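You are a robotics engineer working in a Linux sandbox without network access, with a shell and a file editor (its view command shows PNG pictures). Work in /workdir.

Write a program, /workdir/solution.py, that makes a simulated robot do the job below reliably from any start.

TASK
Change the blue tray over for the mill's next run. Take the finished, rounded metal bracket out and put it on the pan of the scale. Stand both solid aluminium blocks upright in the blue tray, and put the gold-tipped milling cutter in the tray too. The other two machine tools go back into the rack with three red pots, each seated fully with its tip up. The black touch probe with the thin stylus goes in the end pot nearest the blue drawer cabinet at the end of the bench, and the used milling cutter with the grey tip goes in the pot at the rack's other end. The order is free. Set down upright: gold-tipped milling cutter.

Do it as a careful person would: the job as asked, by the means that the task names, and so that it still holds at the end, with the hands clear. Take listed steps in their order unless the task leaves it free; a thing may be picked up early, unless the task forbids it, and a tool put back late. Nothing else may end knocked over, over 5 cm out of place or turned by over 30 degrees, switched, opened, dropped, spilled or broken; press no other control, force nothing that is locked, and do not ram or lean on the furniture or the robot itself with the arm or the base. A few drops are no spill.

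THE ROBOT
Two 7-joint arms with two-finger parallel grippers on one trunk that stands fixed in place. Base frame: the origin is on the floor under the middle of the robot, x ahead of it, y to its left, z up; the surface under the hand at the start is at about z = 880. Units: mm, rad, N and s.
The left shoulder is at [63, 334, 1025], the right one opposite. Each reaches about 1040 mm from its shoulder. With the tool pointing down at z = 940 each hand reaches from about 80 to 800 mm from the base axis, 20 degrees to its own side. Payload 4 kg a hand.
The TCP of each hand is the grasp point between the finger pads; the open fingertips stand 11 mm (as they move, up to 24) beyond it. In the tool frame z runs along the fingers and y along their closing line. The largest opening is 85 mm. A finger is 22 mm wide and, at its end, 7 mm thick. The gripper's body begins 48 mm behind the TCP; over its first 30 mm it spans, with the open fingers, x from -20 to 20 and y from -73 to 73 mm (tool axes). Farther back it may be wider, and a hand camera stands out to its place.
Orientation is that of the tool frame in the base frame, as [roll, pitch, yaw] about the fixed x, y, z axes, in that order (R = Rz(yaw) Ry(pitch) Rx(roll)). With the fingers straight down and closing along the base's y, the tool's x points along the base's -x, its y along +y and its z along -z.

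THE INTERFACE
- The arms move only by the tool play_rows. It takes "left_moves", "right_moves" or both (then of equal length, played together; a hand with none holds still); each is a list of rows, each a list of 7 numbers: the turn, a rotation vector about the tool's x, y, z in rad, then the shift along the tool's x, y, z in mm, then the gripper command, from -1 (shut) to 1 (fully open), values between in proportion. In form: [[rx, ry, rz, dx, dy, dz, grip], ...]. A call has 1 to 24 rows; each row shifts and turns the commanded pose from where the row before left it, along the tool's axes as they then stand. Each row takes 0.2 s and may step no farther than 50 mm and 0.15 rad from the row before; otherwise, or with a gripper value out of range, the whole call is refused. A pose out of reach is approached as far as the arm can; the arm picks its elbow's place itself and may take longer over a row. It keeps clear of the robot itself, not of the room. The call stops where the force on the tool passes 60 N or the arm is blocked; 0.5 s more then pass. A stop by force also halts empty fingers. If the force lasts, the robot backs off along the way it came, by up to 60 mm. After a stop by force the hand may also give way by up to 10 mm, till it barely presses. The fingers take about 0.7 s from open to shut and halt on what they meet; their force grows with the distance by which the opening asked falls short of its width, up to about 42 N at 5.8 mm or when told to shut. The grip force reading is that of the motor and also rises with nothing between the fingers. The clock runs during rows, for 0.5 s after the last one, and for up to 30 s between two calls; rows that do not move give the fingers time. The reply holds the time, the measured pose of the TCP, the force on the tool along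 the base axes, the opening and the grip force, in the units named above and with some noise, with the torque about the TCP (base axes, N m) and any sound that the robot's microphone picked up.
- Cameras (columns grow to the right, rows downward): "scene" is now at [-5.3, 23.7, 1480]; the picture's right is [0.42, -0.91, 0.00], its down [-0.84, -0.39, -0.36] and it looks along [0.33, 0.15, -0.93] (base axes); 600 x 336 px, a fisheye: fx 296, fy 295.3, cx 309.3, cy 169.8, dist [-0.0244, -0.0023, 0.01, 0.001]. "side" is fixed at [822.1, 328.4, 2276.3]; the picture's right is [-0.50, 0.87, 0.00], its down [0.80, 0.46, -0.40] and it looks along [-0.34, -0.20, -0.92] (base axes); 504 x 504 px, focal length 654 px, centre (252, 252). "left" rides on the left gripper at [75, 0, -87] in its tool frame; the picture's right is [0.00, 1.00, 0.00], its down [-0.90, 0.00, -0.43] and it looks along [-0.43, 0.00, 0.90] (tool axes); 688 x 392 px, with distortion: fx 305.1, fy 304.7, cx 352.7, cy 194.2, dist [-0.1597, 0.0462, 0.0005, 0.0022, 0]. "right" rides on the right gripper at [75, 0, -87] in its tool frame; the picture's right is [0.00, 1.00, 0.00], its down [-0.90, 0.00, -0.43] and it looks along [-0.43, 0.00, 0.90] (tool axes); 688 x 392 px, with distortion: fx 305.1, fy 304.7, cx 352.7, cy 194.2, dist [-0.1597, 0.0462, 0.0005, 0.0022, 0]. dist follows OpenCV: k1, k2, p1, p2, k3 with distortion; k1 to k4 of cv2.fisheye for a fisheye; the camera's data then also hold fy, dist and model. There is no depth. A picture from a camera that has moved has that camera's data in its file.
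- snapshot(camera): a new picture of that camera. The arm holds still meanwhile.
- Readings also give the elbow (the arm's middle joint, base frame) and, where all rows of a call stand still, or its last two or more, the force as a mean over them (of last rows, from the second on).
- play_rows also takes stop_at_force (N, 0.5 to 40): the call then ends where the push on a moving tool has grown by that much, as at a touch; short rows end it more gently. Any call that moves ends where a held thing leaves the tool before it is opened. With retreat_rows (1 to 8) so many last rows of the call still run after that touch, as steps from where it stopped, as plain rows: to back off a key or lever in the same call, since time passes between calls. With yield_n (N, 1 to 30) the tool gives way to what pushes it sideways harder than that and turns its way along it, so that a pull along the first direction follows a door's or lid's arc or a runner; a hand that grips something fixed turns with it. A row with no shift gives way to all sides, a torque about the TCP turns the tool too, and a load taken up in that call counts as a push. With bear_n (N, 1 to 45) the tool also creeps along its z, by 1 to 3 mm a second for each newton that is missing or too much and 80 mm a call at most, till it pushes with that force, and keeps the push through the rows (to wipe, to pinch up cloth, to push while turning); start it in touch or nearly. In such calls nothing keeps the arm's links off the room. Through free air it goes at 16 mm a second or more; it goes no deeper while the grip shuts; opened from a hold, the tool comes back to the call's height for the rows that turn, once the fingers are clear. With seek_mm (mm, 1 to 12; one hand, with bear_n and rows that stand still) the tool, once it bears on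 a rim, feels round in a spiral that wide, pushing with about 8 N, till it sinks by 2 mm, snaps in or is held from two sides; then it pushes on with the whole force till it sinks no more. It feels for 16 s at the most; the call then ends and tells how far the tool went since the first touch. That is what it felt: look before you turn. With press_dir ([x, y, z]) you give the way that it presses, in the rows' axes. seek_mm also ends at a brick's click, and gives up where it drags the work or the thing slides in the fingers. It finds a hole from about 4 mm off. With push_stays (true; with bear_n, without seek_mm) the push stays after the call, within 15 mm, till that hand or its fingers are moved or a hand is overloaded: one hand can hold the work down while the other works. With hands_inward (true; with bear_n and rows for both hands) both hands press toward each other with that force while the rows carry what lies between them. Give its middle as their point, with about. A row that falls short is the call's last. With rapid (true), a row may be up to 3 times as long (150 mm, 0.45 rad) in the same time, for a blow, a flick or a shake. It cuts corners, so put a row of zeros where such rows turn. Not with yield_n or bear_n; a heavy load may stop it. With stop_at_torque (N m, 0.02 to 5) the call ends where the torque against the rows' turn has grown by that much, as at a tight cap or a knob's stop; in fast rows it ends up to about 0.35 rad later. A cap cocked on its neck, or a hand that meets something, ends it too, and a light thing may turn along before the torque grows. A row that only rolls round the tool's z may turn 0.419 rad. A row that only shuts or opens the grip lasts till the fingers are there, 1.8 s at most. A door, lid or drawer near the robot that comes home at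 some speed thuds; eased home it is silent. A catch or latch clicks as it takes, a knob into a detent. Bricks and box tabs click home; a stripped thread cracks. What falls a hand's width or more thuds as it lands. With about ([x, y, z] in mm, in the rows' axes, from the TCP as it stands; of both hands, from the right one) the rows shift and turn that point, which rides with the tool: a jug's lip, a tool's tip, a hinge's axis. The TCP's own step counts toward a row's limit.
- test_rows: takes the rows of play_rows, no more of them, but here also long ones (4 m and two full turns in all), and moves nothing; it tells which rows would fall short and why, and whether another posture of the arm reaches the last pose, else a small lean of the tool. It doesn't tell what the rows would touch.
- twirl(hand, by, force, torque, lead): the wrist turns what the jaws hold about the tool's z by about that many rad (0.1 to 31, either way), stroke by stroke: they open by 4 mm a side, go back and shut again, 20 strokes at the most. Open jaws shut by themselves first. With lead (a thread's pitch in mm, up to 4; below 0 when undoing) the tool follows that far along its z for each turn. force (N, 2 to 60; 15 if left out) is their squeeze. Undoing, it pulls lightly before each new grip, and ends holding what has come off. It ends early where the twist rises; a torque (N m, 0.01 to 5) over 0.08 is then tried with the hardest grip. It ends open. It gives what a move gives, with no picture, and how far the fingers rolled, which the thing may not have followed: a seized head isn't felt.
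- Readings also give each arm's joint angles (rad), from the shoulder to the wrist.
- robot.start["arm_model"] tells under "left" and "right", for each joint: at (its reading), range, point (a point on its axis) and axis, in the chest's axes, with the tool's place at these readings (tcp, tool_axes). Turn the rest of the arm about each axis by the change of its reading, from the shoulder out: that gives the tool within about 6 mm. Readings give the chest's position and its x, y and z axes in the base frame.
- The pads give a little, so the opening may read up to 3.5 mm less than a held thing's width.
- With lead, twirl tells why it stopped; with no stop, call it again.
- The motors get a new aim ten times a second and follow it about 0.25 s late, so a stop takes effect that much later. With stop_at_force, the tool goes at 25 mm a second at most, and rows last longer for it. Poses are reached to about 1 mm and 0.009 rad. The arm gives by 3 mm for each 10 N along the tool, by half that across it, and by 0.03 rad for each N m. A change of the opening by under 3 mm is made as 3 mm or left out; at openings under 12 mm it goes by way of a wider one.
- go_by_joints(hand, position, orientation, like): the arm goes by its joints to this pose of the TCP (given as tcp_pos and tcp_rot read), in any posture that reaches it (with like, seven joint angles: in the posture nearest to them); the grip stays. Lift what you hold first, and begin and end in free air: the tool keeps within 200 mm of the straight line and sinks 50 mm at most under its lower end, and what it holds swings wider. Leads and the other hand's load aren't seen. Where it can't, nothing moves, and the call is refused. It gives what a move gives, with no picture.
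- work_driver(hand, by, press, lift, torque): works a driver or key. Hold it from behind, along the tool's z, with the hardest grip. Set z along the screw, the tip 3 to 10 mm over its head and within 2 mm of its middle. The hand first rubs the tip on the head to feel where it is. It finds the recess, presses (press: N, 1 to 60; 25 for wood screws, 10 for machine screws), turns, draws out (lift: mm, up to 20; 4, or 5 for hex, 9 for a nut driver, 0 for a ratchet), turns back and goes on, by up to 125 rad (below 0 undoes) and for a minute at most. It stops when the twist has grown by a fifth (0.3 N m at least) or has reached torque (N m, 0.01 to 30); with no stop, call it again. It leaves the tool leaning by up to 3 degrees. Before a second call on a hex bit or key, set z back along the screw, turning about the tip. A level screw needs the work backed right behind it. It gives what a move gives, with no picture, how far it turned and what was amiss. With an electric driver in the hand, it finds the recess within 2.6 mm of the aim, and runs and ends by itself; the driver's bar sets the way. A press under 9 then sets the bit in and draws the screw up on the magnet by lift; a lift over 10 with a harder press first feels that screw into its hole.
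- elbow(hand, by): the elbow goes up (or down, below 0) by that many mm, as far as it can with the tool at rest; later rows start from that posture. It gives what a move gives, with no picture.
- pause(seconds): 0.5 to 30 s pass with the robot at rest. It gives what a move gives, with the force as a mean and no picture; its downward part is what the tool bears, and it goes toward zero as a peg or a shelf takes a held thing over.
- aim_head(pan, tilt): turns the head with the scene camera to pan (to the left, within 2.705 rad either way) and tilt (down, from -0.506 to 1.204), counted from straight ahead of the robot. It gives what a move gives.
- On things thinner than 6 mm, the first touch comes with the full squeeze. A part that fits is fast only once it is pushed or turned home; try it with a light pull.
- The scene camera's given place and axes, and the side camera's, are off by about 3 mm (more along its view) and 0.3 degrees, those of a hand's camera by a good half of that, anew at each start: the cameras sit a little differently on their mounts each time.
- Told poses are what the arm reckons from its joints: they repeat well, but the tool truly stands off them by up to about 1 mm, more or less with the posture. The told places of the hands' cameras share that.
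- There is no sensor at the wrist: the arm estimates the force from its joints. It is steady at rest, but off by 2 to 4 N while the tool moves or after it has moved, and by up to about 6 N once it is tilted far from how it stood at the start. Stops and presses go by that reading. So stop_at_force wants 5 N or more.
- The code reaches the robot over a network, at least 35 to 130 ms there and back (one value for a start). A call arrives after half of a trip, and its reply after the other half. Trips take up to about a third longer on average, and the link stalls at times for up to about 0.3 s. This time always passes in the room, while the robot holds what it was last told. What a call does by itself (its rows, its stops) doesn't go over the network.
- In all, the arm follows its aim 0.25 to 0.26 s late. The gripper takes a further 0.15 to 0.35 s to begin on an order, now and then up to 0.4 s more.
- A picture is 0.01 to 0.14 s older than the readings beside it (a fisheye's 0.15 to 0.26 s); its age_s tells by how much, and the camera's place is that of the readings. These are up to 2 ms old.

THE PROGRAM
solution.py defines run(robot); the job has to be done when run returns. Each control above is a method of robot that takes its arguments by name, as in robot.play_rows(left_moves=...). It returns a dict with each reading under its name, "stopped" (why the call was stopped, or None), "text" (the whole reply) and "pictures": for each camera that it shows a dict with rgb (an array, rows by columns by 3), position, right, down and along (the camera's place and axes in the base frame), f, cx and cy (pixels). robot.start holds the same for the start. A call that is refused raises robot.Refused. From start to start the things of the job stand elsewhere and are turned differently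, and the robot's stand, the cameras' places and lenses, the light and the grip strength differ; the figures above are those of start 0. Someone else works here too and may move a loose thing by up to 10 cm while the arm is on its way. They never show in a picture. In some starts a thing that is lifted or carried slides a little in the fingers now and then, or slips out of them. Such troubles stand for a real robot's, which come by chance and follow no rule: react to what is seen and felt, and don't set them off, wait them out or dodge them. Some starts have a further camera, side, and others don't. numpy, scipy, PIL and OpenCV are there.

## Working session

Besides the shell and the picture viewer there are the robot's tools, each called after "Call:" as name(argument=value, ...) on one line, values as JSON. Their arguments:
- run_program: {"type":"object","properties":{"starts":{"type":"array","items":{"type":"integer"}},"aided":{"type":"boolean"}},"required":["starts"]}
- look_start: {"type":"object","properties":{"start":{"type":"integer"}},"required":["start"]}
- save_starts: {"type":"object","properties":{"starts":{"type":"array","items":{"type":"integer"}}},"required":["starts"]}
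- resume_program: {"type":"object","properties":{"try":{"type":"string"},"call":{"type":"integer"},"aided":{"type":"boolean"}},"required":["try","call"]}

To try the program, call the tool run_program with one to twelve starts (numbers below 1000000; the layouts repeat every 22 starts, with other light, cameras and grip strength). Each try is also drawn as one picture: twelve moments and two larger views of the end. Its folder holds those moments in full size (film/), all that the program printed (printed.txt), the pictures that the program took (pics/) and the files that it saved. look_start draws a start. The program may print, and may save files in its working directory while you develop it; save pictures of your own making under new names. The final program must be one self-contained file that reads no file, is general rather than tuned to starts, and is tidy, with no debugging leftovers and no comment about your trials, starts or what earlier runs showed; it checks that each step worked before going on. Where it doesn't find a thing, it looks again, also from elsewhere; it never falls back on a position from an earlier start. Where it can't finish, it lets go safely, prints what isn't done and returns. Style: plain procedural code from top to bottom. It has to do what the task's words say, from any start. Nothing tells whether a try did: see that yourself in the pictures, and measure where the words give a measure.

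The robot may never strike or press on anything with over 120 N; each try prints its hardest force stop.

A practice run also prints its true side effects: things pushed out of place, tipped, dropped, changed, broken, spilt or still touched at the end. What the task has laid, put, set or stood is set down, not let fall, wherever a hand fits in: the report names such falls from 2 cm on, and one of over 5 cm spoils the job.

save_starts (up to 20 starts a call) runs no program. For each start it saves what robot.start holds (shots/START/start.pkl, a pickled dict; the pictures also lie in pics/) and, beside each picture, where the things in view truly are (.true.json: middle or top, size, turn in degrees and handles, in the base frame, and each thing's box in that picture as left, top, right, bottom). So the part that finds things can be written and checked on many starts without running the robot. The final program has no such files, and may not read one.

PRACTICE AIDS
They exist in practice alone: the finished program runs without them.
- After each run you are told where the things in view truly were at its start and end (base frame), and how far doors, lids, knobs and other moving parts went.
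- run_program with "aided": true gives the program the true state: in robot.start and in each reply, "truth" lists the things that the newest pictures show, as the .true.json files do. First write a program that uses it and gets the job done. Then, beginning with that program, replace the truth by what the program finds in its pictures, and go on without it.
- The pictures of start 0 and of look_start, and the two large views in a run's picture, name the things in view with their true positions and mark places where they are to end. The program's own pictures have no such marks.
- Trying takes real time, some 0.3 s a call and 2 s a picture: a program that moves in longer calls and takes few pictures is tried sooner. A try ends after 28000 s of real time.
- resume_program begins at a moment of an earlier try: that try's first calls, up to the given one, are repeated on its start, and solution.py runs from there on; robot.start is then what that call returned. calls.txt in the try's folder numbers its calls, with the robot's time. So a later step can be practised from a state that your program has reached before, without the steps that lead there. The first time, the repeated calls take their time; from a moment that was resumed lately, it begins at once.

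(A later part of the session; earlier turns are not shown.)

```bash
cd /workdir/dev; cat p1_head.py p2_plan.py
```

```text
"""Change the blue tray over: bracket onto the scale, blocks and gold cutter into the tray, other tools into the rack.

The things are found by fitting models of their edges and colours to the pictures: roughly with the head's camera,
then closely with a hand's. Each round plans one transfer with a model of the arms, carries it out, and surveys the
bench again, so that whatever has been moved, has slipped or has fallen is dealt with in a later round.

Lengths are in mm, angles in rad, places in the base frame. A thing is a dict: its kind and the pose of its foot
(x, y, z, yaw, tilt, roll), with xy, z and yaw also by name, and whether it has been measured from close by.
"""
from itertools import product

import cv2
import numpy as np
from scipy.spatial.transform import Rotation, Slerp

# ---------------------------------------------------------------- the bench and its things

UP = np.array([0.0, 0.0, 1.0])
BENCH = 880.0
TRAY_FLOOR = BENCH + 4
POT_FLOOR = BENCH + 13
POT_RIM = BENCH + 46
PAN = BENCH + 105
CLUTTER_TOP = BENCH + 215
FAR_CLUTTER_TOP = BENCH + 400
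POT_PITCH = 120.0

TOOLS = ("gold", "used", "probe")
BLOCKS = ("first block", "second block")
FIXTURES = ("scale", "rack")
SEARCH_ORDER = ("scale", "tray", "rack", "gold", "probe", *BLOCKS, "used", "bracket")
ORDER = ("bracket", *BLOCKS, "used", "probe", "gold")

# Bulk of each kind in its own axes: middle x, y, half length, half width, corner radius, bottom, top.
HOLDER = [(0, 0, 23, 23, 23, 0, 32), (0, 0, 31.5, 31.5, 31.5, 32, 53), (0, 0, 20, 20, 20, 53, 95)]
BULK = {
    "scale": [(30, 0, 170, 160, 0, 0, 104), (-142, 0, 14, 18, 0, 0, 320), (-140, 0, 20, 90, 0, 312, 418)],
    "tray": [(0, 100.5, 154, 4, 0, 0, 60), (0, -100.5, 154, 4, 0, 0, 60),
             (150.5, 0, 4, 104, 0, 0, 60), (-150.5, 0, 4, 104, 0, 0, 60)],
    "rack": [(0, 0, 190, 50, 0, 0, 10)] + [(x, 0, 36.5, 36.5, 36.5, 10, 45) for x in (-POT_PITCH, 0, POT_PITCH)],
    "bracket": [(0, 0, 64, 33, 0, 0, 22), (0, 0, 60, 18, 0, 22, 46), (30, 0, 30, 8, 0, 46, 72),
                (42, 0, 13, 8, 0, 72, 91)],
    "block": [(0, 0, 65, 35, 0, 0, 100)],
    "gold": HOLDER + [(0, 0, 7, 7, 7, 95, 142)],
    "used": HOLDER + [(0, 0, 7, 7, 7, 95, 142)],
    "probe": HOLDER + [(0, 0, 16, 16, 16, 95, 120), (0, 0, 2, 2, 2, 120, 156)],
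}
WEIGHT = {"block": 24.5, "bracket": 10.5, "gold": 9.0, "used": 9.0, "probe": 9.0}
WIDTH = {"block": 70.0, "bracket": 16.0, "gold": 42.0, "used": 42.0, "probe": 42.0}

# Heights over a thing's foot: of the point that it is turned about, and of a tool's neck.
PIVOT = 70.0
NECK = 85.0

# The things that take others: the height of the floor that they offer, and its half length and half width.
FLOORS = {"scale": (PAN, (110, 148)), "tray": (TRAY_FLOOR, (150, 100)), "rack": (POT_FLOOR, (150, 30))}

# Where each kind belongs: the thing that takes it, and spots on that with their cost.
# The rack's x points away from the cabinet.
HOMES = {
    "bracket": ("scale", [(0, 0, 0), (0, -55, 2), (22, -55, 3), (-22, -55, 3)]),
    "block": ("tray", [(u, v, abs(v) / 4) for u in (-97, 97) for v in (0, -14, 14)]),
    "gold": ("tray", [(0, 0, 0), (0, -40, 2), (0, 40, 2)]),
    "probe": ("rack", [(-POT_PITCH, 0, 0)]),
    "used": ("rack", [(POT_PITCH, 0, 0)]),
}

# Up to the first tilt a thing counts as plumb, beyond the second as fallen.
SLIGHT_TILT = 0.1
MOST_TILT = 0.5

# ---------------------------------------------------------------- the robot and its ways of handling

HANDS = ("left", "right")
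WIDE_OPEN = 85.0
HEAD_MAST = (0, 0, 0, 55, 45, 30, 800, 1560)

# Balls that cover the hand behind its fingers, in tool axes: x, y, z, radius.
HAND_BALLS = np.array([
    (0, 0, -68, 20), (0, 0, -108, 40), (0, 0, -145, 42), (0, 0, -185, 42), (0, 0, -225, 42), (0, 0, -268, 48),
    (80, 0, -92, 26), (64, 24, -136, 30), (64, -24, -136, 30), (-40, 0, -86, 20), (-40, 0, -112, 20),
    (0, 52, -80, 21), (0, -52, -80, 21)], float)

# Weights of the links in N: the joints that each lies between (7 is the TCP), how far along, and the weight.
LINK_WEIGHTS = [(1, 3, 0.24, 11.4), (1, 3, 0.78, 11.4), (3, 5, 0.24, 9.1), (3, 5, 0.87, 6.6),
                (5, 7, 0.15, 6.6), (5, 7, 0.44, 4.9), (5, 7, 0.68, 9.8)]
TORQUE_LIMITS = np.array([34.3, 34.3, 34.3, 34.3, 8.0, 8.0, 8.0])

# Ways to take each kind: lean of the hand from straight down, grip point along the thing's x and over its foot, cost.
SLANTED = [(0.62, 0, 85, 6), (0.78, 0, 84, 8), (0.95, 0, 84, 11), (1.15, 0, 83, 15)]
GRIPS = {
    "block": [(0.0, 0, 78, 0), (0.26, 0, 79, 3), (0.52, 0, 81, 6), (0.68, 0, 86, 9)],
    "bracket": [(0.0, 8, 77, 0), (0.26, 8, 78, 3), (0.52, 8, 79, 6), (0.78, 8, 80, 9)],
    "gold": SLANTED + [(0.0, 0, 99, 25), (0.35, 0, 97, 25)],
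    "used": SLANTED + [(0.0, 0, 99, 25), (0.35, 0, 97, 25)],
    "probe": SLANTED,
}

# A fallen tool: where and at what lean it is held for dragging, the room that it needs along its axis, how high it is
# lifted by its neck, and the tilt at which it then hangs.
DRAG_GRIPS = [*product([12.0], (0.95, 0.6, 0.15, -0.25)), *product([NECK], (-0.45, -0.8, -1.1))]
SPINE_RADII = np.array([25, 30, 35, 30, 25, 22, 15, 10])
HOIST = 110.0
HANGING_TILT = 0.55

# How far a load keeps over what it passes, how far the hand stands back from a grip, and how far it opens to let go.
HEADROOM = {"block": 28.0, "bracket": 22.0, "gold": 20.0, "used": 20.0, "probe": 20.0}
STANDOFF = 105.0
RELEASE = 22.0

# A plan's merit is its least margin in mm less its costs.
LEAST_MARGIN = 8.0
FAIR_MERIT = -4.0
CURVE = np.linspace(0, 1, 21)[:, None]
VIA_SPREAD = np.array([0.3, 0.25, 0.3, 0.25, 0.2, 0.2, 0.1])
MOST_TRANSFERS = 45

# ---------------------------------------------------------------- searching the pictures

# The middle and the half size of the area searched, places to look from, and how far a thing may have been moved.
WORKSPACE = np.array([[580.0, 0.0], [430.0, 850.0]])
LOOKOUTS = np.array(list(product((420.0, 780.0), (-420.0, 0.0, 380.0))))
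STRAY = 130.0

# For each kind: the spacing of the places tried in a picture, and the score from which a fit is believed.
SEARCH_STEP = {"scale": 16, "tray": 16, "rack": 16, "block": 10, "bracket": 8, "gold": 6, "used": 6, "probe": 6}
SURE = {"scale": 0.42, "tray": 0.48, "rack": 0.42, "block": 0.5, "bracket": 0.33, "gold": 0.42, "used": 0.42,
        "probe": 0.41}
SURE_COCKED = 0.48
SURE_FALLEN = 0.3
SURE_EDGES = 0.12
CLEAR_SCORE = 0.56

# How far off the head's camera may place the things that it measures worst.
HEAD_ERROR = {"bracket": 25, "tray": 25}

# Ways in which a dropped tool may rest: its tilt, and the height of its lowest point over the support.
COCKED = list(product((0.0, 0.17, 0.34), (0, 15, 33)))
FALLEN = list(product((1.83, 1.52, 1.2, 0.9, 0.6), [0]))

# The hue of the bench top (logarithms of red, green and blue over green), and where a hand's camera sees best.
WOOD = np.array([0.15, 0.0, -0.2])
FOCUS = np.array([-97.0, 0.0, 273.0])

# ---------------------------------------------------------------- what the program knows as it goes

now = {}
arms = {}
world = {}
landmarks = {}
wood_hues = {camera: np.zeros((40, 3)) for camera in (*HANDS, "scene")}
ruled_out = {name: [] for name in SEARCH_ORDER}
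given_up = set()
setbacks = {hand: [] for hand in HANDS}
attempts = {name: 0 for name in ORDER}
slipped = {name: False for name in ORDER}
grip_order = {hand: 1.0 for hand in HANDS}


# ---------------------------------------------------------------- geometry

def turn_z(angle):
    return Rotation.from_rotvec(np.multiply.outer(angle, UP)).as_matrix()


def grid(*ranges):
    return np.array(list(product(*ranges)), float)


def wrap(angle, period=2 * np.pi):
    return (angle + period / 2) % period - period / 2


def hand_axes(heading, lean=0.0):
    """Tool axes with the fingers leaning from straight down toward the heading and the camera on that side."""
    return turn_z(heading) @ Rotation.from_rotvec([0, -lean, 0]).as_matrix() @ np.diag([1.0, -1.0, -1.0])


def kind_of(name):
    return "block" if name in BLOCKS else name


def make_thing(kind, x, y, z, yaw=0.0, tilt=0.0, roll=0.0):
    pose = np.array([x, y, z, yaw, tilt, roll], float)
    return {"kind": kind, "pose": pose, "xy": pose[:2], "z": z, "yaw": yaw, "close": False}


def axes_of(poses):
    return Rotation.from_euler("ZYX", poses[..., 3:]).as_matrix()


def at_height(pose, z):
    return np.r_[pose[:2], z, pose[3:]]


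def nudged(pose, moves):
    """The pose changed by each of the moves; they turn and tilt the thing about a point near its middle."""
    poses = pose + moves
    poses[:, :3] += (axes_of(pose) - axes_of(poses)) @ [0, 0, PIVOT]
    return poses


def spot_on(thing, x, y=0.0):
    return thing["xy"] + turn_z(thing["yaw"])[:2, :2] @ [x, y]


def local_to(host, points):
    return (points[..., :2] - host["xy"]) @ turn_z(host["yaw"])[:2, :2]


def middle_of(thing):
    return thing["xy"] + PIVOT * axes_of(thing["pose"])[:2, 2]


def tilt_of(thing):
    return np.arccos(min(axes_of(thing["pose"])[2, 2], 1))


def stands(thing):
    """Whether the thing is upright enough to be lifted as it is."""
    return tilt_of(thing) < MOST_TILT


def skin(thing):
    """Points on the edges of a thing's bulk."""
    points = []
    for x, y, hx, hy, corner, low, top in BULK[thing["kind"]]:
        if corner:
            rim = [(hx * np.cos(a), hx * np.sin(a)) for a in np.arange(8) * np.pi / 4]
        else:
            rim = [(hx * u, hy * v) for u in (-1, -0.5, 0, 0.5, 1) for v in (-1, 1)] + [(hx, 0), (-hx, 0)]
        points += [(x + u, y + v, z) for u, v in rim for z in (low, top)]
    return points @ axes_of(thing["pose"]).T + thing["pose"][:3]


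def solids_of(things):
    """Upright rounded boxes, a row each: x, y, yaw, half length, half width, corner radius, bottom, top."""
    solids = []
    for thing in things:
        plumb = tilt_of(thing) < SLIGHT_TILT
        lean = np.eye(3) if plumb else axes_of(thing["pose"] * [0, 0, 0, 0, 1, 1])
        for x, y, hx, hy, corner, low, top in BULK[thing["kind"]]:
            (x, y, z), (hx, hy, hz) = lean @ [x, y, (low + top) / 2], np.abs(lean) @ [hx, hy, (top - low) / 2]
            solids.append((*spot_on(thing, x, y), thing["yaw"], hx, hy, corner * plumb,
                           thing["z"] + z - hz, thing["z"] + z + hz))
    return np.array(solids).reshape(-1, 8)


def clutter_beside(things):
    """Solids that stand for whatever is on the bench to the left and right of the job's things."""
    sideways = np.concatenate([skin(thing)[:, 1] for thing in things] or [[0.0]])
    left, right = sideways.max() + 20, sideways.min() - 100
    near = [(760, y, 0, 600, 500, 0, BENCH, CLUTTER_TOP) for y in (left + 500, right - 500)]
    far = [(900, y, 0, 460, 500, 0, BENCH, FAR_CLUTTER_TOP) for y in (max(left, 500) + 500, min(right, -500) - 500)]
    return np.array(near + far)


def flat_distance(points, solid):
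    """How far each point is from the solid as seen from above; below zero inside it."""
    x, y, yaw, hx, hy, corner = solid[:6]
    dx, dy = points[..., 0] - x, points[..., 1] - y
    u = np.abs(dx * np.cos(yaw) + dy * np.sin(yaw)) - hx + corner
    v = np.abs(dy * np.cos(yaw) - dx * np.sin(yaw)) - hy + corner
    return np.hypot(np.maximum(u, 0), np.maximum(v, 0)) + np.minimum(np.maximum(u, v), 0) - corner


def distance(points, solids):
    """How far each point is from the nearest of the solids; below zero inside one."""
    nearest = np.full(points.shape[:-1], 500.0)
    for solid in solids:
        flat = flat_distance(points, solid)
        high = np.maximum(solid[6] - points[..., 2], points[..., 2] - solid[7])
        gap = np.hypot(np.maximum(flat, 0), np.maximum(high, 0)) + np.minimum(np.maximum(flat, high), 0)
        nearest = np.minimum(nearest, gap)
    return nearest


# ---------------------------------------------------------------- arm model

def pose_of(hand):
    return np.array(now[hand + "_tcp_pos"], float), Rotation.from_euler("xyz", now[hand + "_tcp_rot"]).as_matrix()


def posture_of(hand):
    return np.array(now[hand + "_joint angles"], float)


def frames(arm, postures):
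    """Joint points, joint axes, TCP and tool axes for each posture."""
    turn, shift = np.tile(np.eye(3), (len(postures), 1, 1)), arm["chest"]
    points, axes = [], []
    for angle, point, axis, cross in zip((postures - arm["at"]).T, arm["point"], arm["axis"], arm["cross"]):
        points.append(turn @ point + shift)
        axes.append(turn @ axis)
        angle = angle[:, None, None]
        turn = turn @ (np.eye(3) + np.sin(angle) * cross + (1 - np.cos(angle)) * (cross @ cross))
        shift = points[-1] - turn @ point
    return np.stack(points, 1), np.stack(axes, 1), turn @ arm["tcp"] + shift, turn @ arm["tool_axes"].T


def make_arm(start, hand):
    """The robot's model of the arm, with its shoulder, its lengths and its tool's axes when it points straight up."""
    arm = {key: np.array(start["arm_model"][hand][key], float)
           for key in ("at", "range", "point", "axis", "tcp", "tool_axes")}
    arm["axis"] /= np.linalg.norm(arm["axis"], axis=1, keepdims=True)
    arm["cross"] = np.cross(np.eye(3), arm["axis"][:, None])
    arm["chest"] = np.array(start["chest position"], float)
    points, axes, tcp, tool = (part[0] for part in frames(arm, np.zeros((1, 7))))
    arm.update(shoulder=points[1], lengths=np.diff([*points[1::2, 2], tcp[2]]), signs=np.sign(axes[::2, 2]), rest=tool)
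    return arm


def settle(arm, postures, places, tools, rounds=2):
    """Least joint motion to the poses, as the arm makes it in rows. Gives the postures and the miss in mm."""
    for done in range(rounds + 1):
        points, axes, tcp, tool = frames(arm, postures)
        error = np.hstack([(places - tcp) / 300, np.cross(tool, tools, axis=1).sum(2) / 2])
        if done == rounds:
            return postures, np.linalg.norm(error, axis=1) * 300
        rates = np.concatenate([np.cross(axes, tcp[:, None] - points) / 300, axes], 2)
        pull = np.linalg.solve(rates.transpose(0, 2, 1) @ rates + 1e-3 * np.eye(6), error[..., None])
        postures = postures + np.clip((rates @ pull)[..., 0], -0.3, 0.3)


def joint_room(arm, postures):
    """How far the postures keep from the joints' ends and from a stretched elbow."""
    room = np.minimum(postures - arm["range"][:, 0], arm["range"][:, 1] - postures).min(-1)
    return np.minimum(room, postures[..., 3] - 0.3)


def strain(arm, postures, weight):
    """The largest share of its holding torque that any joint needs with that weight in the hand."""
    points, axes, tcp, _ = frames(arm, postures)
    chain = np.concatenate([points, tcp[:, None]], 1)
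    torques = np.zeros_like(postures)
    for first, last, share, newtons in LINK_WEIGHTS + [(5, 7, 1.0, weight)]:
        lever = (chain[:, first] + share * (chain[:, last] - chain[:, first]))[:, None] - points
        moment = newtons / 1000 * (lever[..., 0] * axes[..., 1] - lever[..., 1] * axes[..., 0])
        torques[:, :first + 2] += moment[:, :first + 2]
    return (np.abs(torques) / TORQUE_LIMITS).max(1)
< truncated lines 341-377 >
...n (-7, 7) for back in (4, 18, 32)]
    balls = np.array(pads + [(0, half + 12, tip - 48, 17), (0, 0.6 * half + 28, tip - 70, 18)])
    return np.vstack([balls, balls * [1, -1, 1, 1]])


def link_balls(points):
    """Middles and radii of balls that cover the upper arm and the forearm."""
    middles = [points[:, 1] + t * (points[:, 3] - points[:, 1]) for t in np.linspace(0.25, 1, 6)]
    middles += [points[:, 3] + t * (points[:, 5] - points[:, 3]) for t in np.linspace(0.14, 1, 7)]
    return np.stack(middles, 1), np.array([52.0] * 5 + [62.0] + [50.0] * 6 + [56.0])


def carried(tcp, tool, points):
    return tcp[:, None] + points[..., :3] @ tool.transpose(0, 2, 1)


def arm_solids(arm, posture):
    """Solids that cover the arm in that posture."""
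    points, _, tcp, tool = frames(arm, np.array([posture], float))
    links, radii = link_balls(points)
    balls = [*zip(links[0], radii), (arm["shoulder"], 65), (arm["shoulder"] - 90 * UP, 60)]
    balls += [(tcp[0] - back * tool[0, :, 2], radius) for back, radius in ((30, 65), (120, 90), (220, 45))]
    return np.array([(x, y, 0, r, r, r, z - r, z + r) for (x, y, z), r in balls])


def clearance(arm, postures, solids, opening=WIDE_OPEN, target=()):
    """Free space round the arm in each posture. The fingers may touch the target, the rest may come near it."""
    points, _, tcp, tool = frames(arm, postures)
    links, radii = link_balls(points)
    body, fingers = carried(tcp, tool, HAND_BALLS), carried(tcp, tool, finger_balls(opening))
    gaps = [np.minimum(distance(links, solids), links[..., 2] - BENCH - 60) - radii,
            np.min([distance(body, solids), distance(body, target) + 25, body[..., 2] - BENCH], 0) - HAND_BALLS[:, 3],
            np.minimum(distance(fingers, solids), fingers[..., 2] - BENCH + 3) + 6 - finger_balls(opening)[:, 3]]
    return np.hstack(gaps).min(1)


# ---------------------------------------------------------------- planning

def sweep(arm, postures, places, tools, shift, turn, steps, solids, opening, target=(), load=None, weight=0.0):
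    """Follow a straight shift and a turn (a rotation vector). Gives the end postures and the least margin in mm."""
    margin = np.full(len(postures), 100.0)
    for share in np.arange(1, steps + 1) / steps:
        place, tool = places + share * shift, Rotation.from_rotvec(share * turn).as_matrix() @ tools
        postures, miss = settle(arm, postures, place, tool)
        margin = np.minimum(margin, clearance(arm, postures, solids, opening, target))
        margin = np.minimum(margin, np.where(miss < 2, 200 * (joint_room(arm, postures) - 0.04), -100.0))
        spare = 1 - strain(arm, postures, weight)
        margin = np.minimum(margin, np.where(spare > -0.008, LEAST_MARGIN + 200 * spare, -100.0))
        if load is not None:
            margin = np.minimum(margin, distance(carried(place, tool, load), solids).min(1) + 12)
    return postures, margin


def grips_on(thing):
    """Poses of the hand that hold the thing, with the cost of each. A fallen tool is held by its neck or shank."""
    if stands(thing):
        headings = np.arange(12) * np.pi / 6 if thing["kind"] in TOOLS else (0, np.pi)
        grips = [((x, 0, z), hand_axes(heading, lean), cost)
                 for lean, x, z, cost in GRIPS[thing["kind"]] for heading in headings]
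    else:
        grips = [(turn_z(roll) @ [-short, 0, NECK], hand_axes(roll, max(thing["pose"][4] + lean, 0.62)),
                  short + 5 * abs(roll) + 15 * abs(lean - 0.3))
                 for lean, roll, short in product((0.3, 0.5, 0.1, -0.1), (0, -0.3, 0.3, -0.6, 0.6), (3, 10))]
        for (z, lean), roll, flip in product(DRAG_GRIPS, (0, -0.5, 0.5, -0.8, 0.8, -1.1, 1.1), (0, np.pi)):
            tool = hand_axes(roll, max(thing["pose"][4], np.pi / 2) + lean) @ turn_z(flip)
            grips.append((z * UP - 8 * tool[:, 2], tool, 10 + 5 * abs(roll)))
    places, tools, costs = (np.array(part) for part in zip(*grips))
    axes = axes_of(thing["pose"])
    return places @ axes.T + thing["pose"][:3], axes @ tools, costs


def room_for_fingers(thing):
    """The opening that needs free room. A fallen tool rolls aside, so the fingers can squeeze in beside it."""
    return WIDE_OPEN if stands(thing) else 30.0


def curves_to(thing, goal, solids):
    """A few curves to the goal, each with its carrying height and cost.

    They are the straight line, a bow to either side, and those that run lowest and most over the open bench, where
    a thing that slips out comes to least harm.
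    """
    ahead = goal["xy"] - thing["xy"]
    aside = np.array([-ahead[1], ahead[0]]) / max(np.linalg.norm(ahead), 1)
    bows = np.vstack([np.outer([0, -150, 150], [1, 1]), grid(range(-480, 481, 60), range(-480, 481, 60))])
    bulges = bows @ (3 * CURVE * (1 - CURVE) * np.hstack([1 - CURVE, CURVE])).T
    curves = thing["xy"] + CURVE * ahead + bulges[..., None] * aside
    radius = 32 + 45 * np.sin(tilt_of(thing)) if thing["kind"] in TOOLS else 74
    gaps, low = np.stack([flat_distance(curves, solid) for solid in solids], 2) - radius, solids[:, 7] < CLUTTER_TOP
    levels = np.where(gaps[..., low].min(1) < 15, solids[low, 7], 0).max(1, initial=max(goal["z"], POT_RIM))
    levels = levels + HEADROOM[thing["kind"]] + thing["z"] - skin(thing)[:, 2].min()
    astray = (curves < curves[0].min(0) - [10, 60]).any(2) | (curves[..., 0] > curves[0, :, 0].max() + 60)
    barred = astray | (gaps[..., ~low & (solids[:, 6] < BENCH + 150)].min(2) < 0)
    risks = 1 + 2 * (gaps[..., low].min(2) < 0) + 10 * barred
    costs = (np.linalg.norm(np.diff(curves, axis=1), axis=2) * risks[:, 1:]).sum(1) / 150 + levels / 8
    chosen = [0, 1, 2]
    for number in np.argsort(costs)[:40]:
        if len(chosen) < 6 and costs[number] < costs[0] and np.abs(bulges[chosen] - bulges[number]).max(1).min() > 30:
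            chosen.append(number)
    return zip(curves[chosen], levels[chosen], costs[chosen] - costs.min() + (levels.min() - BENCH) / 40)


def routes_to(thing, goals, solids):
    """Ways to the goals and their costs. A way is the thing's poses: as it is, along a curve, and set down."""
    routes, costs, start = [], [], thing["pose"]
    for goal in goals:
        turns = wrap(goal["yaw"] - thing["yaw"], goal["period"]) + goal["period"] * np.arange(-8, 9)
        for (curve, level, cost), turn in product(curves_to(thing, goal, solids), turns[np.abs(turns) < 3.3]):
            end = np.r_[goal["pose"][:3], thing["yaw"] + turn, 0, 0]
            aloft = np.c_[curve, np.full(len(curve), level), start[3:] + CURVE * (end - start)[3:]]
            routes.append(np.vstack([start, aloft, end]))
            costs.append(goal["cost"] + cost + 1.5 * abs(turn))
    return np.array(routes), np.array(costs)


def carry_margins(arm, postures, places, tools, thing, solids, least):
    """End posture and least margin of each carry through these poses of the hand, which then draws back."""
    margins, alive, ends = np.full(len(postures), 30.0), np.arange(len(postures)), postures.copy()
    loads, last = (skin(thing) - places[:, :1]) @ tools[:, 0], places.shape[1] - 1
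    places = np.hstack([places, places[:, -1:] - STANDOFF * tools[:, -1:, :, 2]])
    for leg in range(last + 1):
        place, tool, aloft = places[alive, leg], tools[alive, leg], 0 < leg < last - 1
        turn = Rotation.from_matrix(tools[alive, min(leg + 1, last)] @ tool.transpose(0, 2, 1)).as_rotvec()
        opening = min(WIDTH[thing["kind"]] + RELEASE * (leg >= last - 1), WIDE_OPEN)
        ends[alive], margin = sweep(arm, ends[alive], place, tool, places[alive, leg + 1] - place, turn,
                                    1 if aloft else 3, solids, opening, load=loads[alive] if aloft else None,
                                    weight=WEIGHT[thing["kind"]] * (leg < last))
        margins[alive] = np.minimum(margins[alive], margin)
        alive = alive[margin > least]
        if not len(alive):
            break
    return ends, margins


def best_carry(arm, postures, places, tools, costs, thing, goals, solids, least=LEAST_MARGIN):
    """Try the routes from each gripping posture, the cheapest first. Gives the best one, or None."""
    if not goals:
        return None
    routes, route_costs = routes_to(thing, goals, solids)
    turns = axes_of(routes.reshape(-1, 6)).reshape(len(routes), -1, 3, 3) @ axes_of(thing["pose"]).T
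    levers = places - thing["pose"][:3]
    to_wrists = levers - arm["lengths"][2] * tools[..., 2]
    wrists = np.einsum("rwij,gj->grwi", turns[:, 2::7], to_wrists) + routes[:, 2::7, :3]
    span = np.linalg.norm(wrists - arm["shoulder"], axis=3)
    within_reach = (span < arm["lengths"][:2].sum() - 10) & (span > 245) & (wrists[..., 2] > BENCH + 115)
    number, route = np.nonzero(within_reach.all(2))
    cost = costs[number] + route_costs[route]
    order, best = np.argsort(cost), None
    for first in range(0, min(len(order), 20000), 400):
        some = order[first:first + 400]
        if best and (best["merit"] > 30 - cost[some[0]] or first >= 6000):
            break
        ways = routes[route[some], :, :3] + np.einsum("nwij,nj->nwi", turns[route[some]], levers[number[some]])
        ends, margins = carry_margins(arm, postures[number[some]], ways, turns[route[some]] @ tools[number[some], None],
                                      thing, solids, least)
        for i, end, margin in zip(some, ends, margins):
            if margin > least and (not best or margin - cost[i] > best["merit"]):
                best = {"number": number[i], "route": routes[route[i]], "end": end, "merit": margin - cost[i]}
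    return best


def drags_of(thing, solids):
    """Poses that a fallen tool can be dragged to where its neck is easier to get at, and the gain of each."""
    moves = grid(range(-120, 121, 30), range(-120, 121, 30), [0], np.arange(-3, 4) * 0.4, [0], [0])
    poses = nudged(thing["pose"], np.linspace(0, moves, 6).reshape(-1, 6))
    spines = poses[:, None, :3] + np.arange(0, 141, 20)[:, None] * axes_of(poses)[:, None, :, 2]
    room = np.minimum(distance(spines * [1, 1, 0] + (BENCH + 5) * UP, solids), 90).reshape(6, len(moves), -1)
    wrists = carried(spines[:, 4], turn_z(poses[:, 3]), grid((0, -110), (-110, 110), [265]))
    span = np.min([np.linalg.norm(wrists - arm["shoulder"], axis=2) for arm in arms.values()], (0, 2))
    worth = room[..., :6].mean(2) / 3 - np.abs(span - 500).clip(100).reshape(6, -1) / 8
    gains = worth[-1] - worth[0] - np.linalg.norm(moves[:, :2], axis=1) / 60 - np.abs(moves[:, 3])
    gains[(room < np.minimum(room[0] - 3, SPINE_RADII)).any((0, 2))] = 0
    best = np.argsort(-gains)[:min(120, (gains > 2).sum()):4]
    return poses[-len(moves):][best], gains[best]


def best_pull(arm, postures, costs, thing, solids):
    """The gripping posture from which a fallen tool is best hoisted or else dragged, and where to, or None."""
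    (_, _, places, tools), pose = frames(arm, postures), thing["pose"]
    may_swing = (np.linalg.norm(places - pose[:3], axis=1) > NECK / 2) & (tools[..., 2] @ turn_z(pose[3])[:, 0] > -0.25)
    ends, gains = drags_of(thing, solids)
    ends, gains = np.vstack([at_height(pose, pose[2] + HOIST), ends]), np.r_[50, gains]
    number, way = np.nonzero(may_swing[:, None] | (np.arange(len(ends)) > 0))
    if not len(number):
        return None
    turns = ends[way, 3] - pose[3]
    shifts = ends[way, :3] + np.einsum("nij,nj->ni", turn_z(turns), places[number] - pose[:3]) - places[number]
    margins = sweep(arm, postures[number], places[number], tools[number], shifts, np.outer(turns, UP), 3, solids,
                    room_for_fingers(thing), weight=WEIGHT[thing["kind"]] * (way[:, None] == 0))[1]
    merits = np.where(margins > LEAST_MARGIN * (way == 0), margins.clip(0, 15) + gains[way] - costs[number], -np.inf)
    best = merits.argmax()
    plan = {"number": number[best], "route": np.array([pose, ends[way[best]]]), "merit": merits[best]}
    return plan if np.isfinite(plan["merit"]) else None


def plan_transfer(arm, thing, goals, solids, failed):
    """The best way for one arm to take the thing to one of the goals, or None. Grips that have failed cost more.

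    A fallen tool swings in the fingers, so for that only the first pull is planned.
    """
    places, tools, costs = grips_on(thing)
    back = STANDOFF * tools[:, :, 2]
    costs = costs + 8 * sum(np.linalg.norm(places - back - place, axis=1) < 15 for place in failed) ** 2
    grip, above = postures_for(arm, places - back, tools)
    if not len(grip):
        return None
    holding, margin = sweep(arm, above, (places - back)[grip], tools[grip], back[grip], np.zeros(3), 4, solids,
                            room_for_fingers(thing), solids_of([thing]))
    good = margin > (LEAST_MARGIN if stands(thing) else 0)
    if not good.any():
        return None
    grip, above, holding = grip[good], above[good], holding[good]
    costs = costs[grip] + np.maximum(30 - margin[good], 0) + np.abs(above[:, [2, 4]]).sum(1)
    if stands(thing):
        plan = best_carry(arm, holding, places[grip], tools[grip], costs, thing, goals, solids)
    else:
        plan = best_pull(arm, holding, costs, thing, solids)
    return plan and dict(plan, grip=grip[plan["number"]], start=above[plan["number"]])


def joint_paths_margin(arm, paths, solids, steps):
    """The least clearance of each path; a path is a row of postures with straight joint motion between them."""
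    shares = (np.arange(1, steps + 1) / steps)[:, None]
    samples = paths[:, :-1, None] + shares * np.diff(paths, axis=1)[:, :, None]
    samples = samples.reshape(-1, 7)
    height = frames(arm, samples)[2][:, 2] - min(BENCH + 110, frames(arm, paths[0, [0, -1]])[2][:, 2].min() - 45)
    return np.minimum(clearance(arm, samples, solids), height).reshape(len(paths), -1).min(1)


def plan_joint_path(arm, start, end, solids):
    """Postures that lead the open, empty hand from start to end with room to spare, or None."""
    wanted = min(45.0, *(clearance(arm, np.array([start, end]), solids) - 2))
    direct = np.array([[start, end]])
    if joint_paths_margin(arm, direct, solids, 40)[0] >= wanted:
        return direct[0]
    random, best = np.random.default_rng(0), (min(LEAST_MARGIN, wanted), None)
    for shares in ([0.5], [0.3, 0.7], [0.15, 0.5, 0.85]):
        vias = start + np.outer(shares, end - start) + random.normal(size=(300, len(shares), 7)) * VIA_SPREAD
        vias[..., 3] -= 0.2
        vias[..., 5] += 0.2
        vias = np.clip(vias, arm["range"][:, 0] + 0.1, arm["range"][:, 1] - 0.1)
        paths = np.concatenate([np.tile(start, (300, 1, 1)), vias, np.tile(end, (300, 1, 1))], 1)
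        margins = np.minimum(joint_paths_margin(arm, paths, solids, 14), wanted)
        pick = np.argmax(margins - 2 * np.abs(np.diff(paths, axis=1))[..., :6].sum((1, 2)))
        if margins[pick] >= best[0]:
            best = (margins[pick], paths[pick])
        if best[0] >= wanted - 5 and best[1] is not None:
            break
    return best[1]
```

```bash
cd /workdir/dev; cat p2b_choose.py
```

```text
# ---------------------------------------------------------------- choosing what to move, and where

def obstacles(hand, without=None):
    """All that this hand has to keep clear of, but for one thing."""
    other = HANDS[hand == "left"]
    things = [thing for name, thing in world.items() if name != without]
    return np.vstack([solids_of(things), HEAD_MAST, clutter_beside(world.values()),
                      arm_solids(arms[other], posture_of(other))])


def support_at(xy):
    """The height at which a thing would stand at each of these places."""
    z = np.full(xy.shape[:-1], BENCH)
    for host, (floor, half) in FLOORS.items():
        if host in world:
            z = np.where((np.abs(local_to(world[host], xy)) < half).all(-1), floor, z)
    return z[()]


def stood(thing):
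    return make_thing(thing["kind"], *thing["xy"], support_at(thing["xy"]), thing["yaw"])


def sits(thing):
    """Whether the thing stands squarely on the bench, the pan, the tray's floor or a pot's."""
    return tilt_of(thing) < SLIGHT_TILT and abs(thing["z"] - support_at(thing["xy"])) < 7


def is_home(name):
    """Whether the thing, as last seen, stands upright and fully seated where it belongs."""
    if name not in world or not sits(world[name]):
        return False
    thing = world[name]
    host, spots = HOMES[thing["kind"]]
    floor, half = FLOORS[host]
    if host not in world or abs(thing["z"] - floor) > 7:
        return False
    if host == "rack":
        return np.linalg.norm(local_to(world[host], thing["xy"]) - spots[0][:2]) < (7.5 if thing["close"] else 13)
    return bool((np.abs(local_to(world[host], skin(thing))) < half).all())


def make_goal(thing, period, cost):
    """The thing as it is to end, turned from there by any multiple of the period."""
    return dict(thing, period=period, cost=cost)


def has_room(name, goal):
    """Whether the thing would keep clear of the other loose things at the goal."""
    others = [world[other] for other in ORDER if other in world and other != name]
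    return all(min(distance(skin(goal), solids_of([other])).min(),
                   distance(skin(other), solids_of([goal])).min()) > 8 for other in others)


def home_goals(name):
    """The free spots where the thing belongs."""
    kind = world[name]["kind"]
    host, spots = HOMES[kind]
    if host not in world:
        return []
    floor, yaw, period = FLOORS[host][0], world[host]["yaw"] + np.pi / 2, np.pi if kind == "block" else np.pi / 6
    goals = [make_goal(make_thing(kind, *spot_on(world[host], u, v), floor, yaw), period, cost) for u, v, cost in spots]
    if kind == "block" and not any(is_home(block) for block in BLOCKS):
        for goal in goals:
            goal["cost"] += 10 * (goal["xy"][1] > world[host]["xy"][1])
    return [goal for goal in goals if has_room(name, goal)]


def bench_goals(name):
    """Free spots on the bench among rack, tray and scale, well apart, those that both arms reach best first."""
    kind, hosts = world[name]["kind"], np.array([world[host]["xy"] for host in world if host not in ORDER])
    low, high = hosts.min(0), hosts.max(0)
    spots = np.mgrid[low[0]:high[0] + 50:15, low[1] - 100:high[1] + 50:15].reshape(2, -1).T
    solids = solids_of([thing for other, thing in world.items() if other != name])
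    half, period = np.max([part[2:4] for part in BULK[kind]], 0), np.pi / 6 if kind in TOOLS else np.pi
    footprint, options, goals = np.mgrid[-1:1:9j, -1:1:5j].reshape(2, -1).T * half, [], []
    for yaw in np.arange(0, period, np.pi / 4):
        covered = spots[:, None] + footprint @ turn_z(yaw)[:2, :2].T
        room = np.min([flat_distance(covered, solid).min(1) for solid in solids], 0)
        free = (room > 12) & (support_at(spots) == BENCH) & (covered[..., 0].min(1) > low[0] - 55)
        costs = np.linalg.norm(spots - [400, 0], axis=1) / 25 + np.maximum(45 - room, 0) / 3
        options += [make_goal(make_thing(kind, *xy, BENCH, yaw), period, cost)
                    for xy, cost in zip(spots[free], costs[free])]
    for option in sorted(options, key=lambda option: option["cost"]):
        if all(goal["yaw"] != option["yaw"] or np.linalg.norm(goal["xy"] - option["xy"]) > 60 for goal in goals):
            goals.append(option)
    return goals[:20]


def merit_of(plan):
    return plan["merit"]


def best_transfer(name, thing, goals):
    """The best way for either arm to take the thing to one of the goals, or None."""
    plans = {hand: plan_transfer(arms[hand], thing, goals, obstacles(hand, name), setbacks[hand]) for hand in HANDS}
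    plans = [dict(plan, name=name, hand=hand) for hand, plan in plans.items() if plan]
    return max(plans, key=merit_of, default=None)


def best_homing(name):
    return best_transfer(name, world[name], home_goals(name))


def best_relay(name):
    """A transfer to a spot on the bench from which the thing can be taken home, or None."""
    relays = []
    for goal in bench_goals(name) if stands(world[name]) else []:
        onward = best_transfer(name, goal, home_goals(name))
        first = onward and best_transfer(name, world[name], [dict(goal, cost=0)])
        if first:
            relays.append(dict(first, merit=min(first["merit"], onward["merit"]) - 12))
        if len(relays) == 3:
            break
    return max(relays, key=merit_of, default=None)


def best_clearing(name):
    """A transfer that takes a thing from beside a fallen tool to the open bench, or None."""
    beside = [other for other in ORDER if other in world and stands(world[other]) and not stands(world[name])
              and distance(skin(world[name]), solids_of([world[other]])).min() < 45]
    plans = [best_transfer(other, world[other], bench_goals(other)) for other in beside]
    return max([dict(plan, merit=plan["merit"] - 30) for plan in plans if plan], key=merit_of, default=None)


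def choose_transfer(names):
    """The first of the things that can go home with room to spare, or else the best of the other ways."""
    plans = []
    for way in (best_homing, best_relay, best_clearing):
        for name in names:
            plan = way(name) if home_goals(name) else None
            plans += [plan] if plan else []
            if plan and plan["merit"] > FAIR_MERIT:
                return plan
    return max(plans, key=merit_of, default=None)
```

```bash
cd /workdir/dev; cat p5_job.py
```

```text
# ---------------------------------------------------------------- the steps of a transfer

def margin_of_move(hand, place, tool, name):
    """The least margin of the hand's straight way to a pose at the thing."""
    (start, axes), thing = pose_of(hand), world[name]
    turn = Rotation.from_matrix(tool @ axes.T).as_rotvec()
    return sweep(arms[hand], posture_of(hand)[None], start[None], axes[None], place - start, turn, 6,
                 obstacles(hand, name), room_for_fingers(thing), solids_of([thing]))[1][0]


def holds(hand, name):
    return abs(now[hand + "_gripper_width"] - WIDTH[kind_of(name)]) < 6 and now[hand + "_grip_force"] > 8


def move_load(robot, hand, name, poses, **how):
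    """Bring the held thing to a pose, or through several, and keep its entry up to date. True if it got there."""
    place, tool = pose_of(hand)
    offset, axes = (world[name]["pose"][:3] - place) @ tool, tool.T @ axes_of(world[name]["pose"])
    tools = axes_of(poses) @ axes.T
    stopped = glide(robot, hand, poses[..., :3] - tools @ offset, tools, **how)
    place, tool = pose_of(hand)
    world[name] = make_thing(world[name]["kind"], *(place + tool @ offset),
                             *Rotation.from_matrix(tool @ axes).as_euler("ZYX"))
    st(hand, 'move')  # DEV
    holds(hand, name) or log('   !! lost', name, world[name]['pose'])  # DEV
    return not stopped and holds(hand, name)


def shift_between(before, after):
    return np.linalg.norm(skin(before) - skin(after), axis=1).max()


def fingers_round(robot, hand, name, place, tool):
    """Go the last stretch to the thing, minding any touch, and see that it is still there."""
    aimed = world[name]
    set_opening(robot, hand, WIDE_OPEN if stands(aimed) else WIDTH[name] + RELEASE / 2)
    touched = glide(robot, hand, place, tool, step=5, stop_at_force=10) or glide(robot, hand, place, tool)
    st(hand, 'down')  # DEV
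    if not stands(aimed):
        return np.linalg.norm((pose_of(hand)[0] - aimed["pose"][:3]) @ axes_of(aimed["pose"])[:, :2]) < 16
    seen = not touched and look_closely(robot, hand, name, reach=0)
    return seen and shift_between(aimed, world[name]) < (5 if name in TOOLS else 9)


def reach_for(robot, plan):
    """Bring the open fingers round the thing, after measuring it from close by."""
    name, hand, planned = plan["name"], plan["hand"], world[plan["name"]]
    if not go_by_joints(robot, hand, plan["start"], obstacles(hand)):
        return False
    for _ in range(3 if stands(planned) else 1):
        if not look_closely(robot, hand, name) or shift_between(planned, world[name]) > 25:
            return False
        place, tool = (part[plan["grip"]] for part in grips_on(world[name])[:2])
        above = place - STANDOFF * tool[:, 2]
        if glide(robot, hand, above, tool) or margin_of_move(hand, place, tool, name) < (0 if stands(planned) else -4):
            return False
        if fingers_round(robot, hand, name, place, tool):
            return True
        glide(robot, hand, above, tool, step=15)
        set_opening(robot, hand, WIDE_OPEN)
    return False


def plan_carry(hand, name, goals):
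    """A route for the held thing to one of the goals, or None."""
    place, tool = pose_of(hand)
    best = best_carry(arms[hand], posture_of(hand)[None], place[None], tool[None], np.zeros(1), world[name], goals,
                      obstacles(hand, name), least=0)
    return best["route"] if best else None


def carry(robot, hand, name, route):
    """Lift the thing and take it along the route till it hangs over the goal."""
    return move_load(robot, hand, name, route[1], step=15) and move_load(robot, hand, name, route[2:-1])


def lower_by_touch(robot, hand, name, end):
    """Lower the thing till something bears it. Gives how far it then is above the pose where it is to end."""
    for _ in range(3):
        before = world[name]["z"]
        move_load(robot, hand, name, at_height(end, end[2] - 25), step=2.5, stop_at_force=7)
        if world[name]["z"] < end[2] + 3 or before - world[name]["z"] < 2 or not holds(hand, name):
            break
    return world[name]["z"] - end[2]


def feel_for_pot(robot, hand, name):
    """Let the tool, which bears on the rim of its pot, find the hole."""
    place, tool = pose_of(hand)
    command(robot, "play_rows", **{hand + "_moves": [[0, 0, 0, 0, 0, 0, grip_order[hand]]] * 3},
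            bear_n=10, seek_mm=6, press_dir=(-UP @ tool).tolist())
    st(hand, 'seek')  # DEV
    pose = world[name]["pose"]
    world[name] = make_thing(world[name]["kind"], *(pose[:3] + pose_of(hand)[0] - place), *pose[3:])


def set_down(robot, hand, name, end):
    """Set down the thing, which hangs over its goal. Where it meets something too soon it is lifted again."""
    into_pot, hanging = end[2] == POT_FLOOR, world[name]["z"]
    if name in TOOLS:
        across = pose_of(hand)[1][:, 1]
        end = np.r_[end[:3], np.arctan2(across[0], -across[1]), 0, 0]
        world[name] = make_thing(name, *world[name]["pose"][:3], end[3])
    near = at_height(end, min(hanging, (POT_RIM if into_pot else end[2]) + 20))
    for attempt in range(3):
        if name in TOOLS and pose_of(hand)[1][2, 0] > -0.1:
            look_at_load(robot, hand, name)
        for _ in range(2):
            move_load(robot, hand, name, near, step=5, stop_at_force=15)
            if not holds(hand, name):
                return False
        short = lower_by_touch(robot, hand, name, end)
        if short > 20 and into_pot and attempt and holds(hand, name):
            feel_for_pot(robot, hand, name)
            short = lower_by_touch(robot, hand, name, np.r_[world[name]["xy"], end[2:]])
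        if short < (10 if into_pot else 40) or not holds(hand, name):
            return holds(hand, name)
        move_load(robot, hand, name, np.r_[world[name]["xy"], hanging, end[3:]], step=10)
    return False


def deliver(robot, hand, name, route):
    """Carry the thing along the route and set it down at the end, following the tray if that has been moved."""
    for _ in range(3):
        if route is None or not carry(robot, hand, name, route):
            return False
        if route[-1, 2] == TRAY_FLOOR:
            before = world["tray"]
            relocate(look(robot, "scene"), "tray")
            if world["tray"] is not before:
                log('   !! tray moved')  # DEV
                route = plan_carry(hand, name, home_goals(name))
                continue
        return set_down(robot, hand, name, route[-1])
    return False


def put_aside(robot, hand, name, more_goals=()):
    """Stand the held thing on the open bench; failing that, lower it where it is."""
    route = plan_carry(hand, name, [*bench_goals(name), *more_goals])
    if not deliver(robot, hand, name, route) and holds(hand, name):
        lower_by_touch(robot, hand, name, at_height(world[name]["pose"], BENCH))


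def let_go(robot, hand, name):
    """Open the fingers, draw the hand back along them, and see where the thing is."""
    slipped[name] = not holds(hand, name)
    set_opening(robot, hand, WIDTH[world[name]["kind"]] + (RELEASE if stands(world[name]) else RELEASE / 2))
    st(hand, 'open')  # DEV
    place, tool = pose_of(hand)
    glide(robot, hand, place - STANDOFF * tool[:, 2], step=20)
    set_opening(robot, hand, WIDE_OPEN)
    if stands(world[name]):
        world[name] = stood(world[name])
    look_closely(robot, hand, name)


def transfer(robot, plan):
    """Move one thing as planned. What cannot be delivered is put aside, or back where it was."""
    name, hand, end = plan["name"], plan["hand"], plan["route"][-1].copy()
    host = HOMES[kind_of(name)][0]
    before = world.get(host)
    if end[2] == POT_FLOOR:
        if not (go_by_joints(robot, hand, plan["end"], obstacles(hand)) and look_closely(robot, hand, host)):
            return
    if not reach_for(robot, plan):
        return
    if end[2] == FLOORS[host][0]:
        end[:2] = spot_on(world[host], *local_to(before, end))
    set_opening(robot, hand, 0)
    st(hand, 'shut')  # DEV
    start, route = world[name], plan_carry(hand, name, [make_goal(make_thing(kind_of(name), *end), 2 * np.pi, 0)])
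    if route is not None and holds(hand, name) and not deliver(robot, hand, name, route) and holds(hand, name):
        put_aside(robot, hand, name, [make_goal(start, 2 * np.pi, 30)])
    let_go(robot, hand, name)


def stand_up(robot, plan):
    """Lift a fallen tool by its neck, so that it swings nearly upright, and stand it on the bench."""
    name, hand = plan["name"], plan["hand"]
    if not reach_for(robot, plan):
        return
    set_opening(robot, hand, 0)
    st(hand, 'shut')  # DEV
    place, here = pose_of(hand)[0], make_thing(name, *middle_of(world[name]), BENCH)
    around = solids_of([thing for other, thing in world.items() if other != name])
    room = support_at(here["xy"]) == BENCH and distance(skin(here), around).min() > 12
    if holds(hand, name):
        glide(robot, hand, place + HOIST * UP, step=10)
        st(hand, 'hoist')  # DEV
    if holds(hand, name):
        look_at_swing(robot, hand, name, place)
        put_aside(robot, hand, name, [make_goal(here, np.pi / 6, 0)] if room else [])
    let_go(robot, hand, name)


def drag_clear(robot, plan):
    """Take a fallen tool by its shank and draw it over the bench to where the hand can get at its neck."""
    name, hand = plan["name"], plan["hand"]
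    if not reach_for(robot, plan):
        return
    set_opening(robot, hand, 0)
    st(hand, 'shut')  # DEV
    if holds(hand, name):
        end = world[name]["pose"] + plan["route"][1] - plan["route"][0]
        move_load(robot, hand, name, end, step=5, stop_at_force=25)
    let_go(robot, hand, name)


# ---------------------------------------------------------------- the job

def next_transfer():
    """The plan for the next thing that is not home, or has slipped there instead of being set down.

    Fallen tools come first. The gold cutter, which is in the hand's way in the tray, and what keeps failing wait.
    """
    left = [name for name in ORDER if name in world and (slipped[name] or not is_home(name))]
    ranks = {name: attempts[name] // 5 - (not stands(world[name])) for name in left}
    if "gold" in left and stands(world["gold"]) and {"bracket", *BLOCKS} & set(left):
        ranks["gold"] += 1
    plans = (choose_transfer([name for name in left if ranks[name] == rank]) for rank in sorted(set(ranks.values())))
    return next(filter(None, plans), None)


def run(robot):
    now.update(robot.start)
    arms.update({hand: make_arm(robot.start, hand) for hand in HANDS})
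    find_scale(robot)
    park(robot)
    find_cabinet(robot)
    command(robot, "aim_head", pan=0.1, tilt=0.9)
    park(robot)
    discover(look(robot, "scene"), "scale")
    seen = survey(robot)
    for _ in range(MOST_TRANSFERS):
        plan = next_transfer()
        if not plan:
            break
        log_plan(plan)  # DEV
        name, before = plan["name"], world[plan["name"]]
        attempts[name] += 1
        if stands(before):
            transfer(robot, plan)
        elif plan["route"][1, 2] > before["z"] + HOIST / 2:
            stand_up(robot, plan)
        else:
            drag_clear(robot, plan)
        seen = survey(robot, *seen)
        if name in world and np.linalg.norm(world[name]["xy"] - before["xy"]) < 20:
            setbacks[plan["hand"]].append(frames(arms[plan["hand"]], plan["start"][None])[2][0])
    left = [name for name in ORDER if not is_home(name)]
    print("Not done: " + ", ".join(left) if left else "The tray is changed over.")
```

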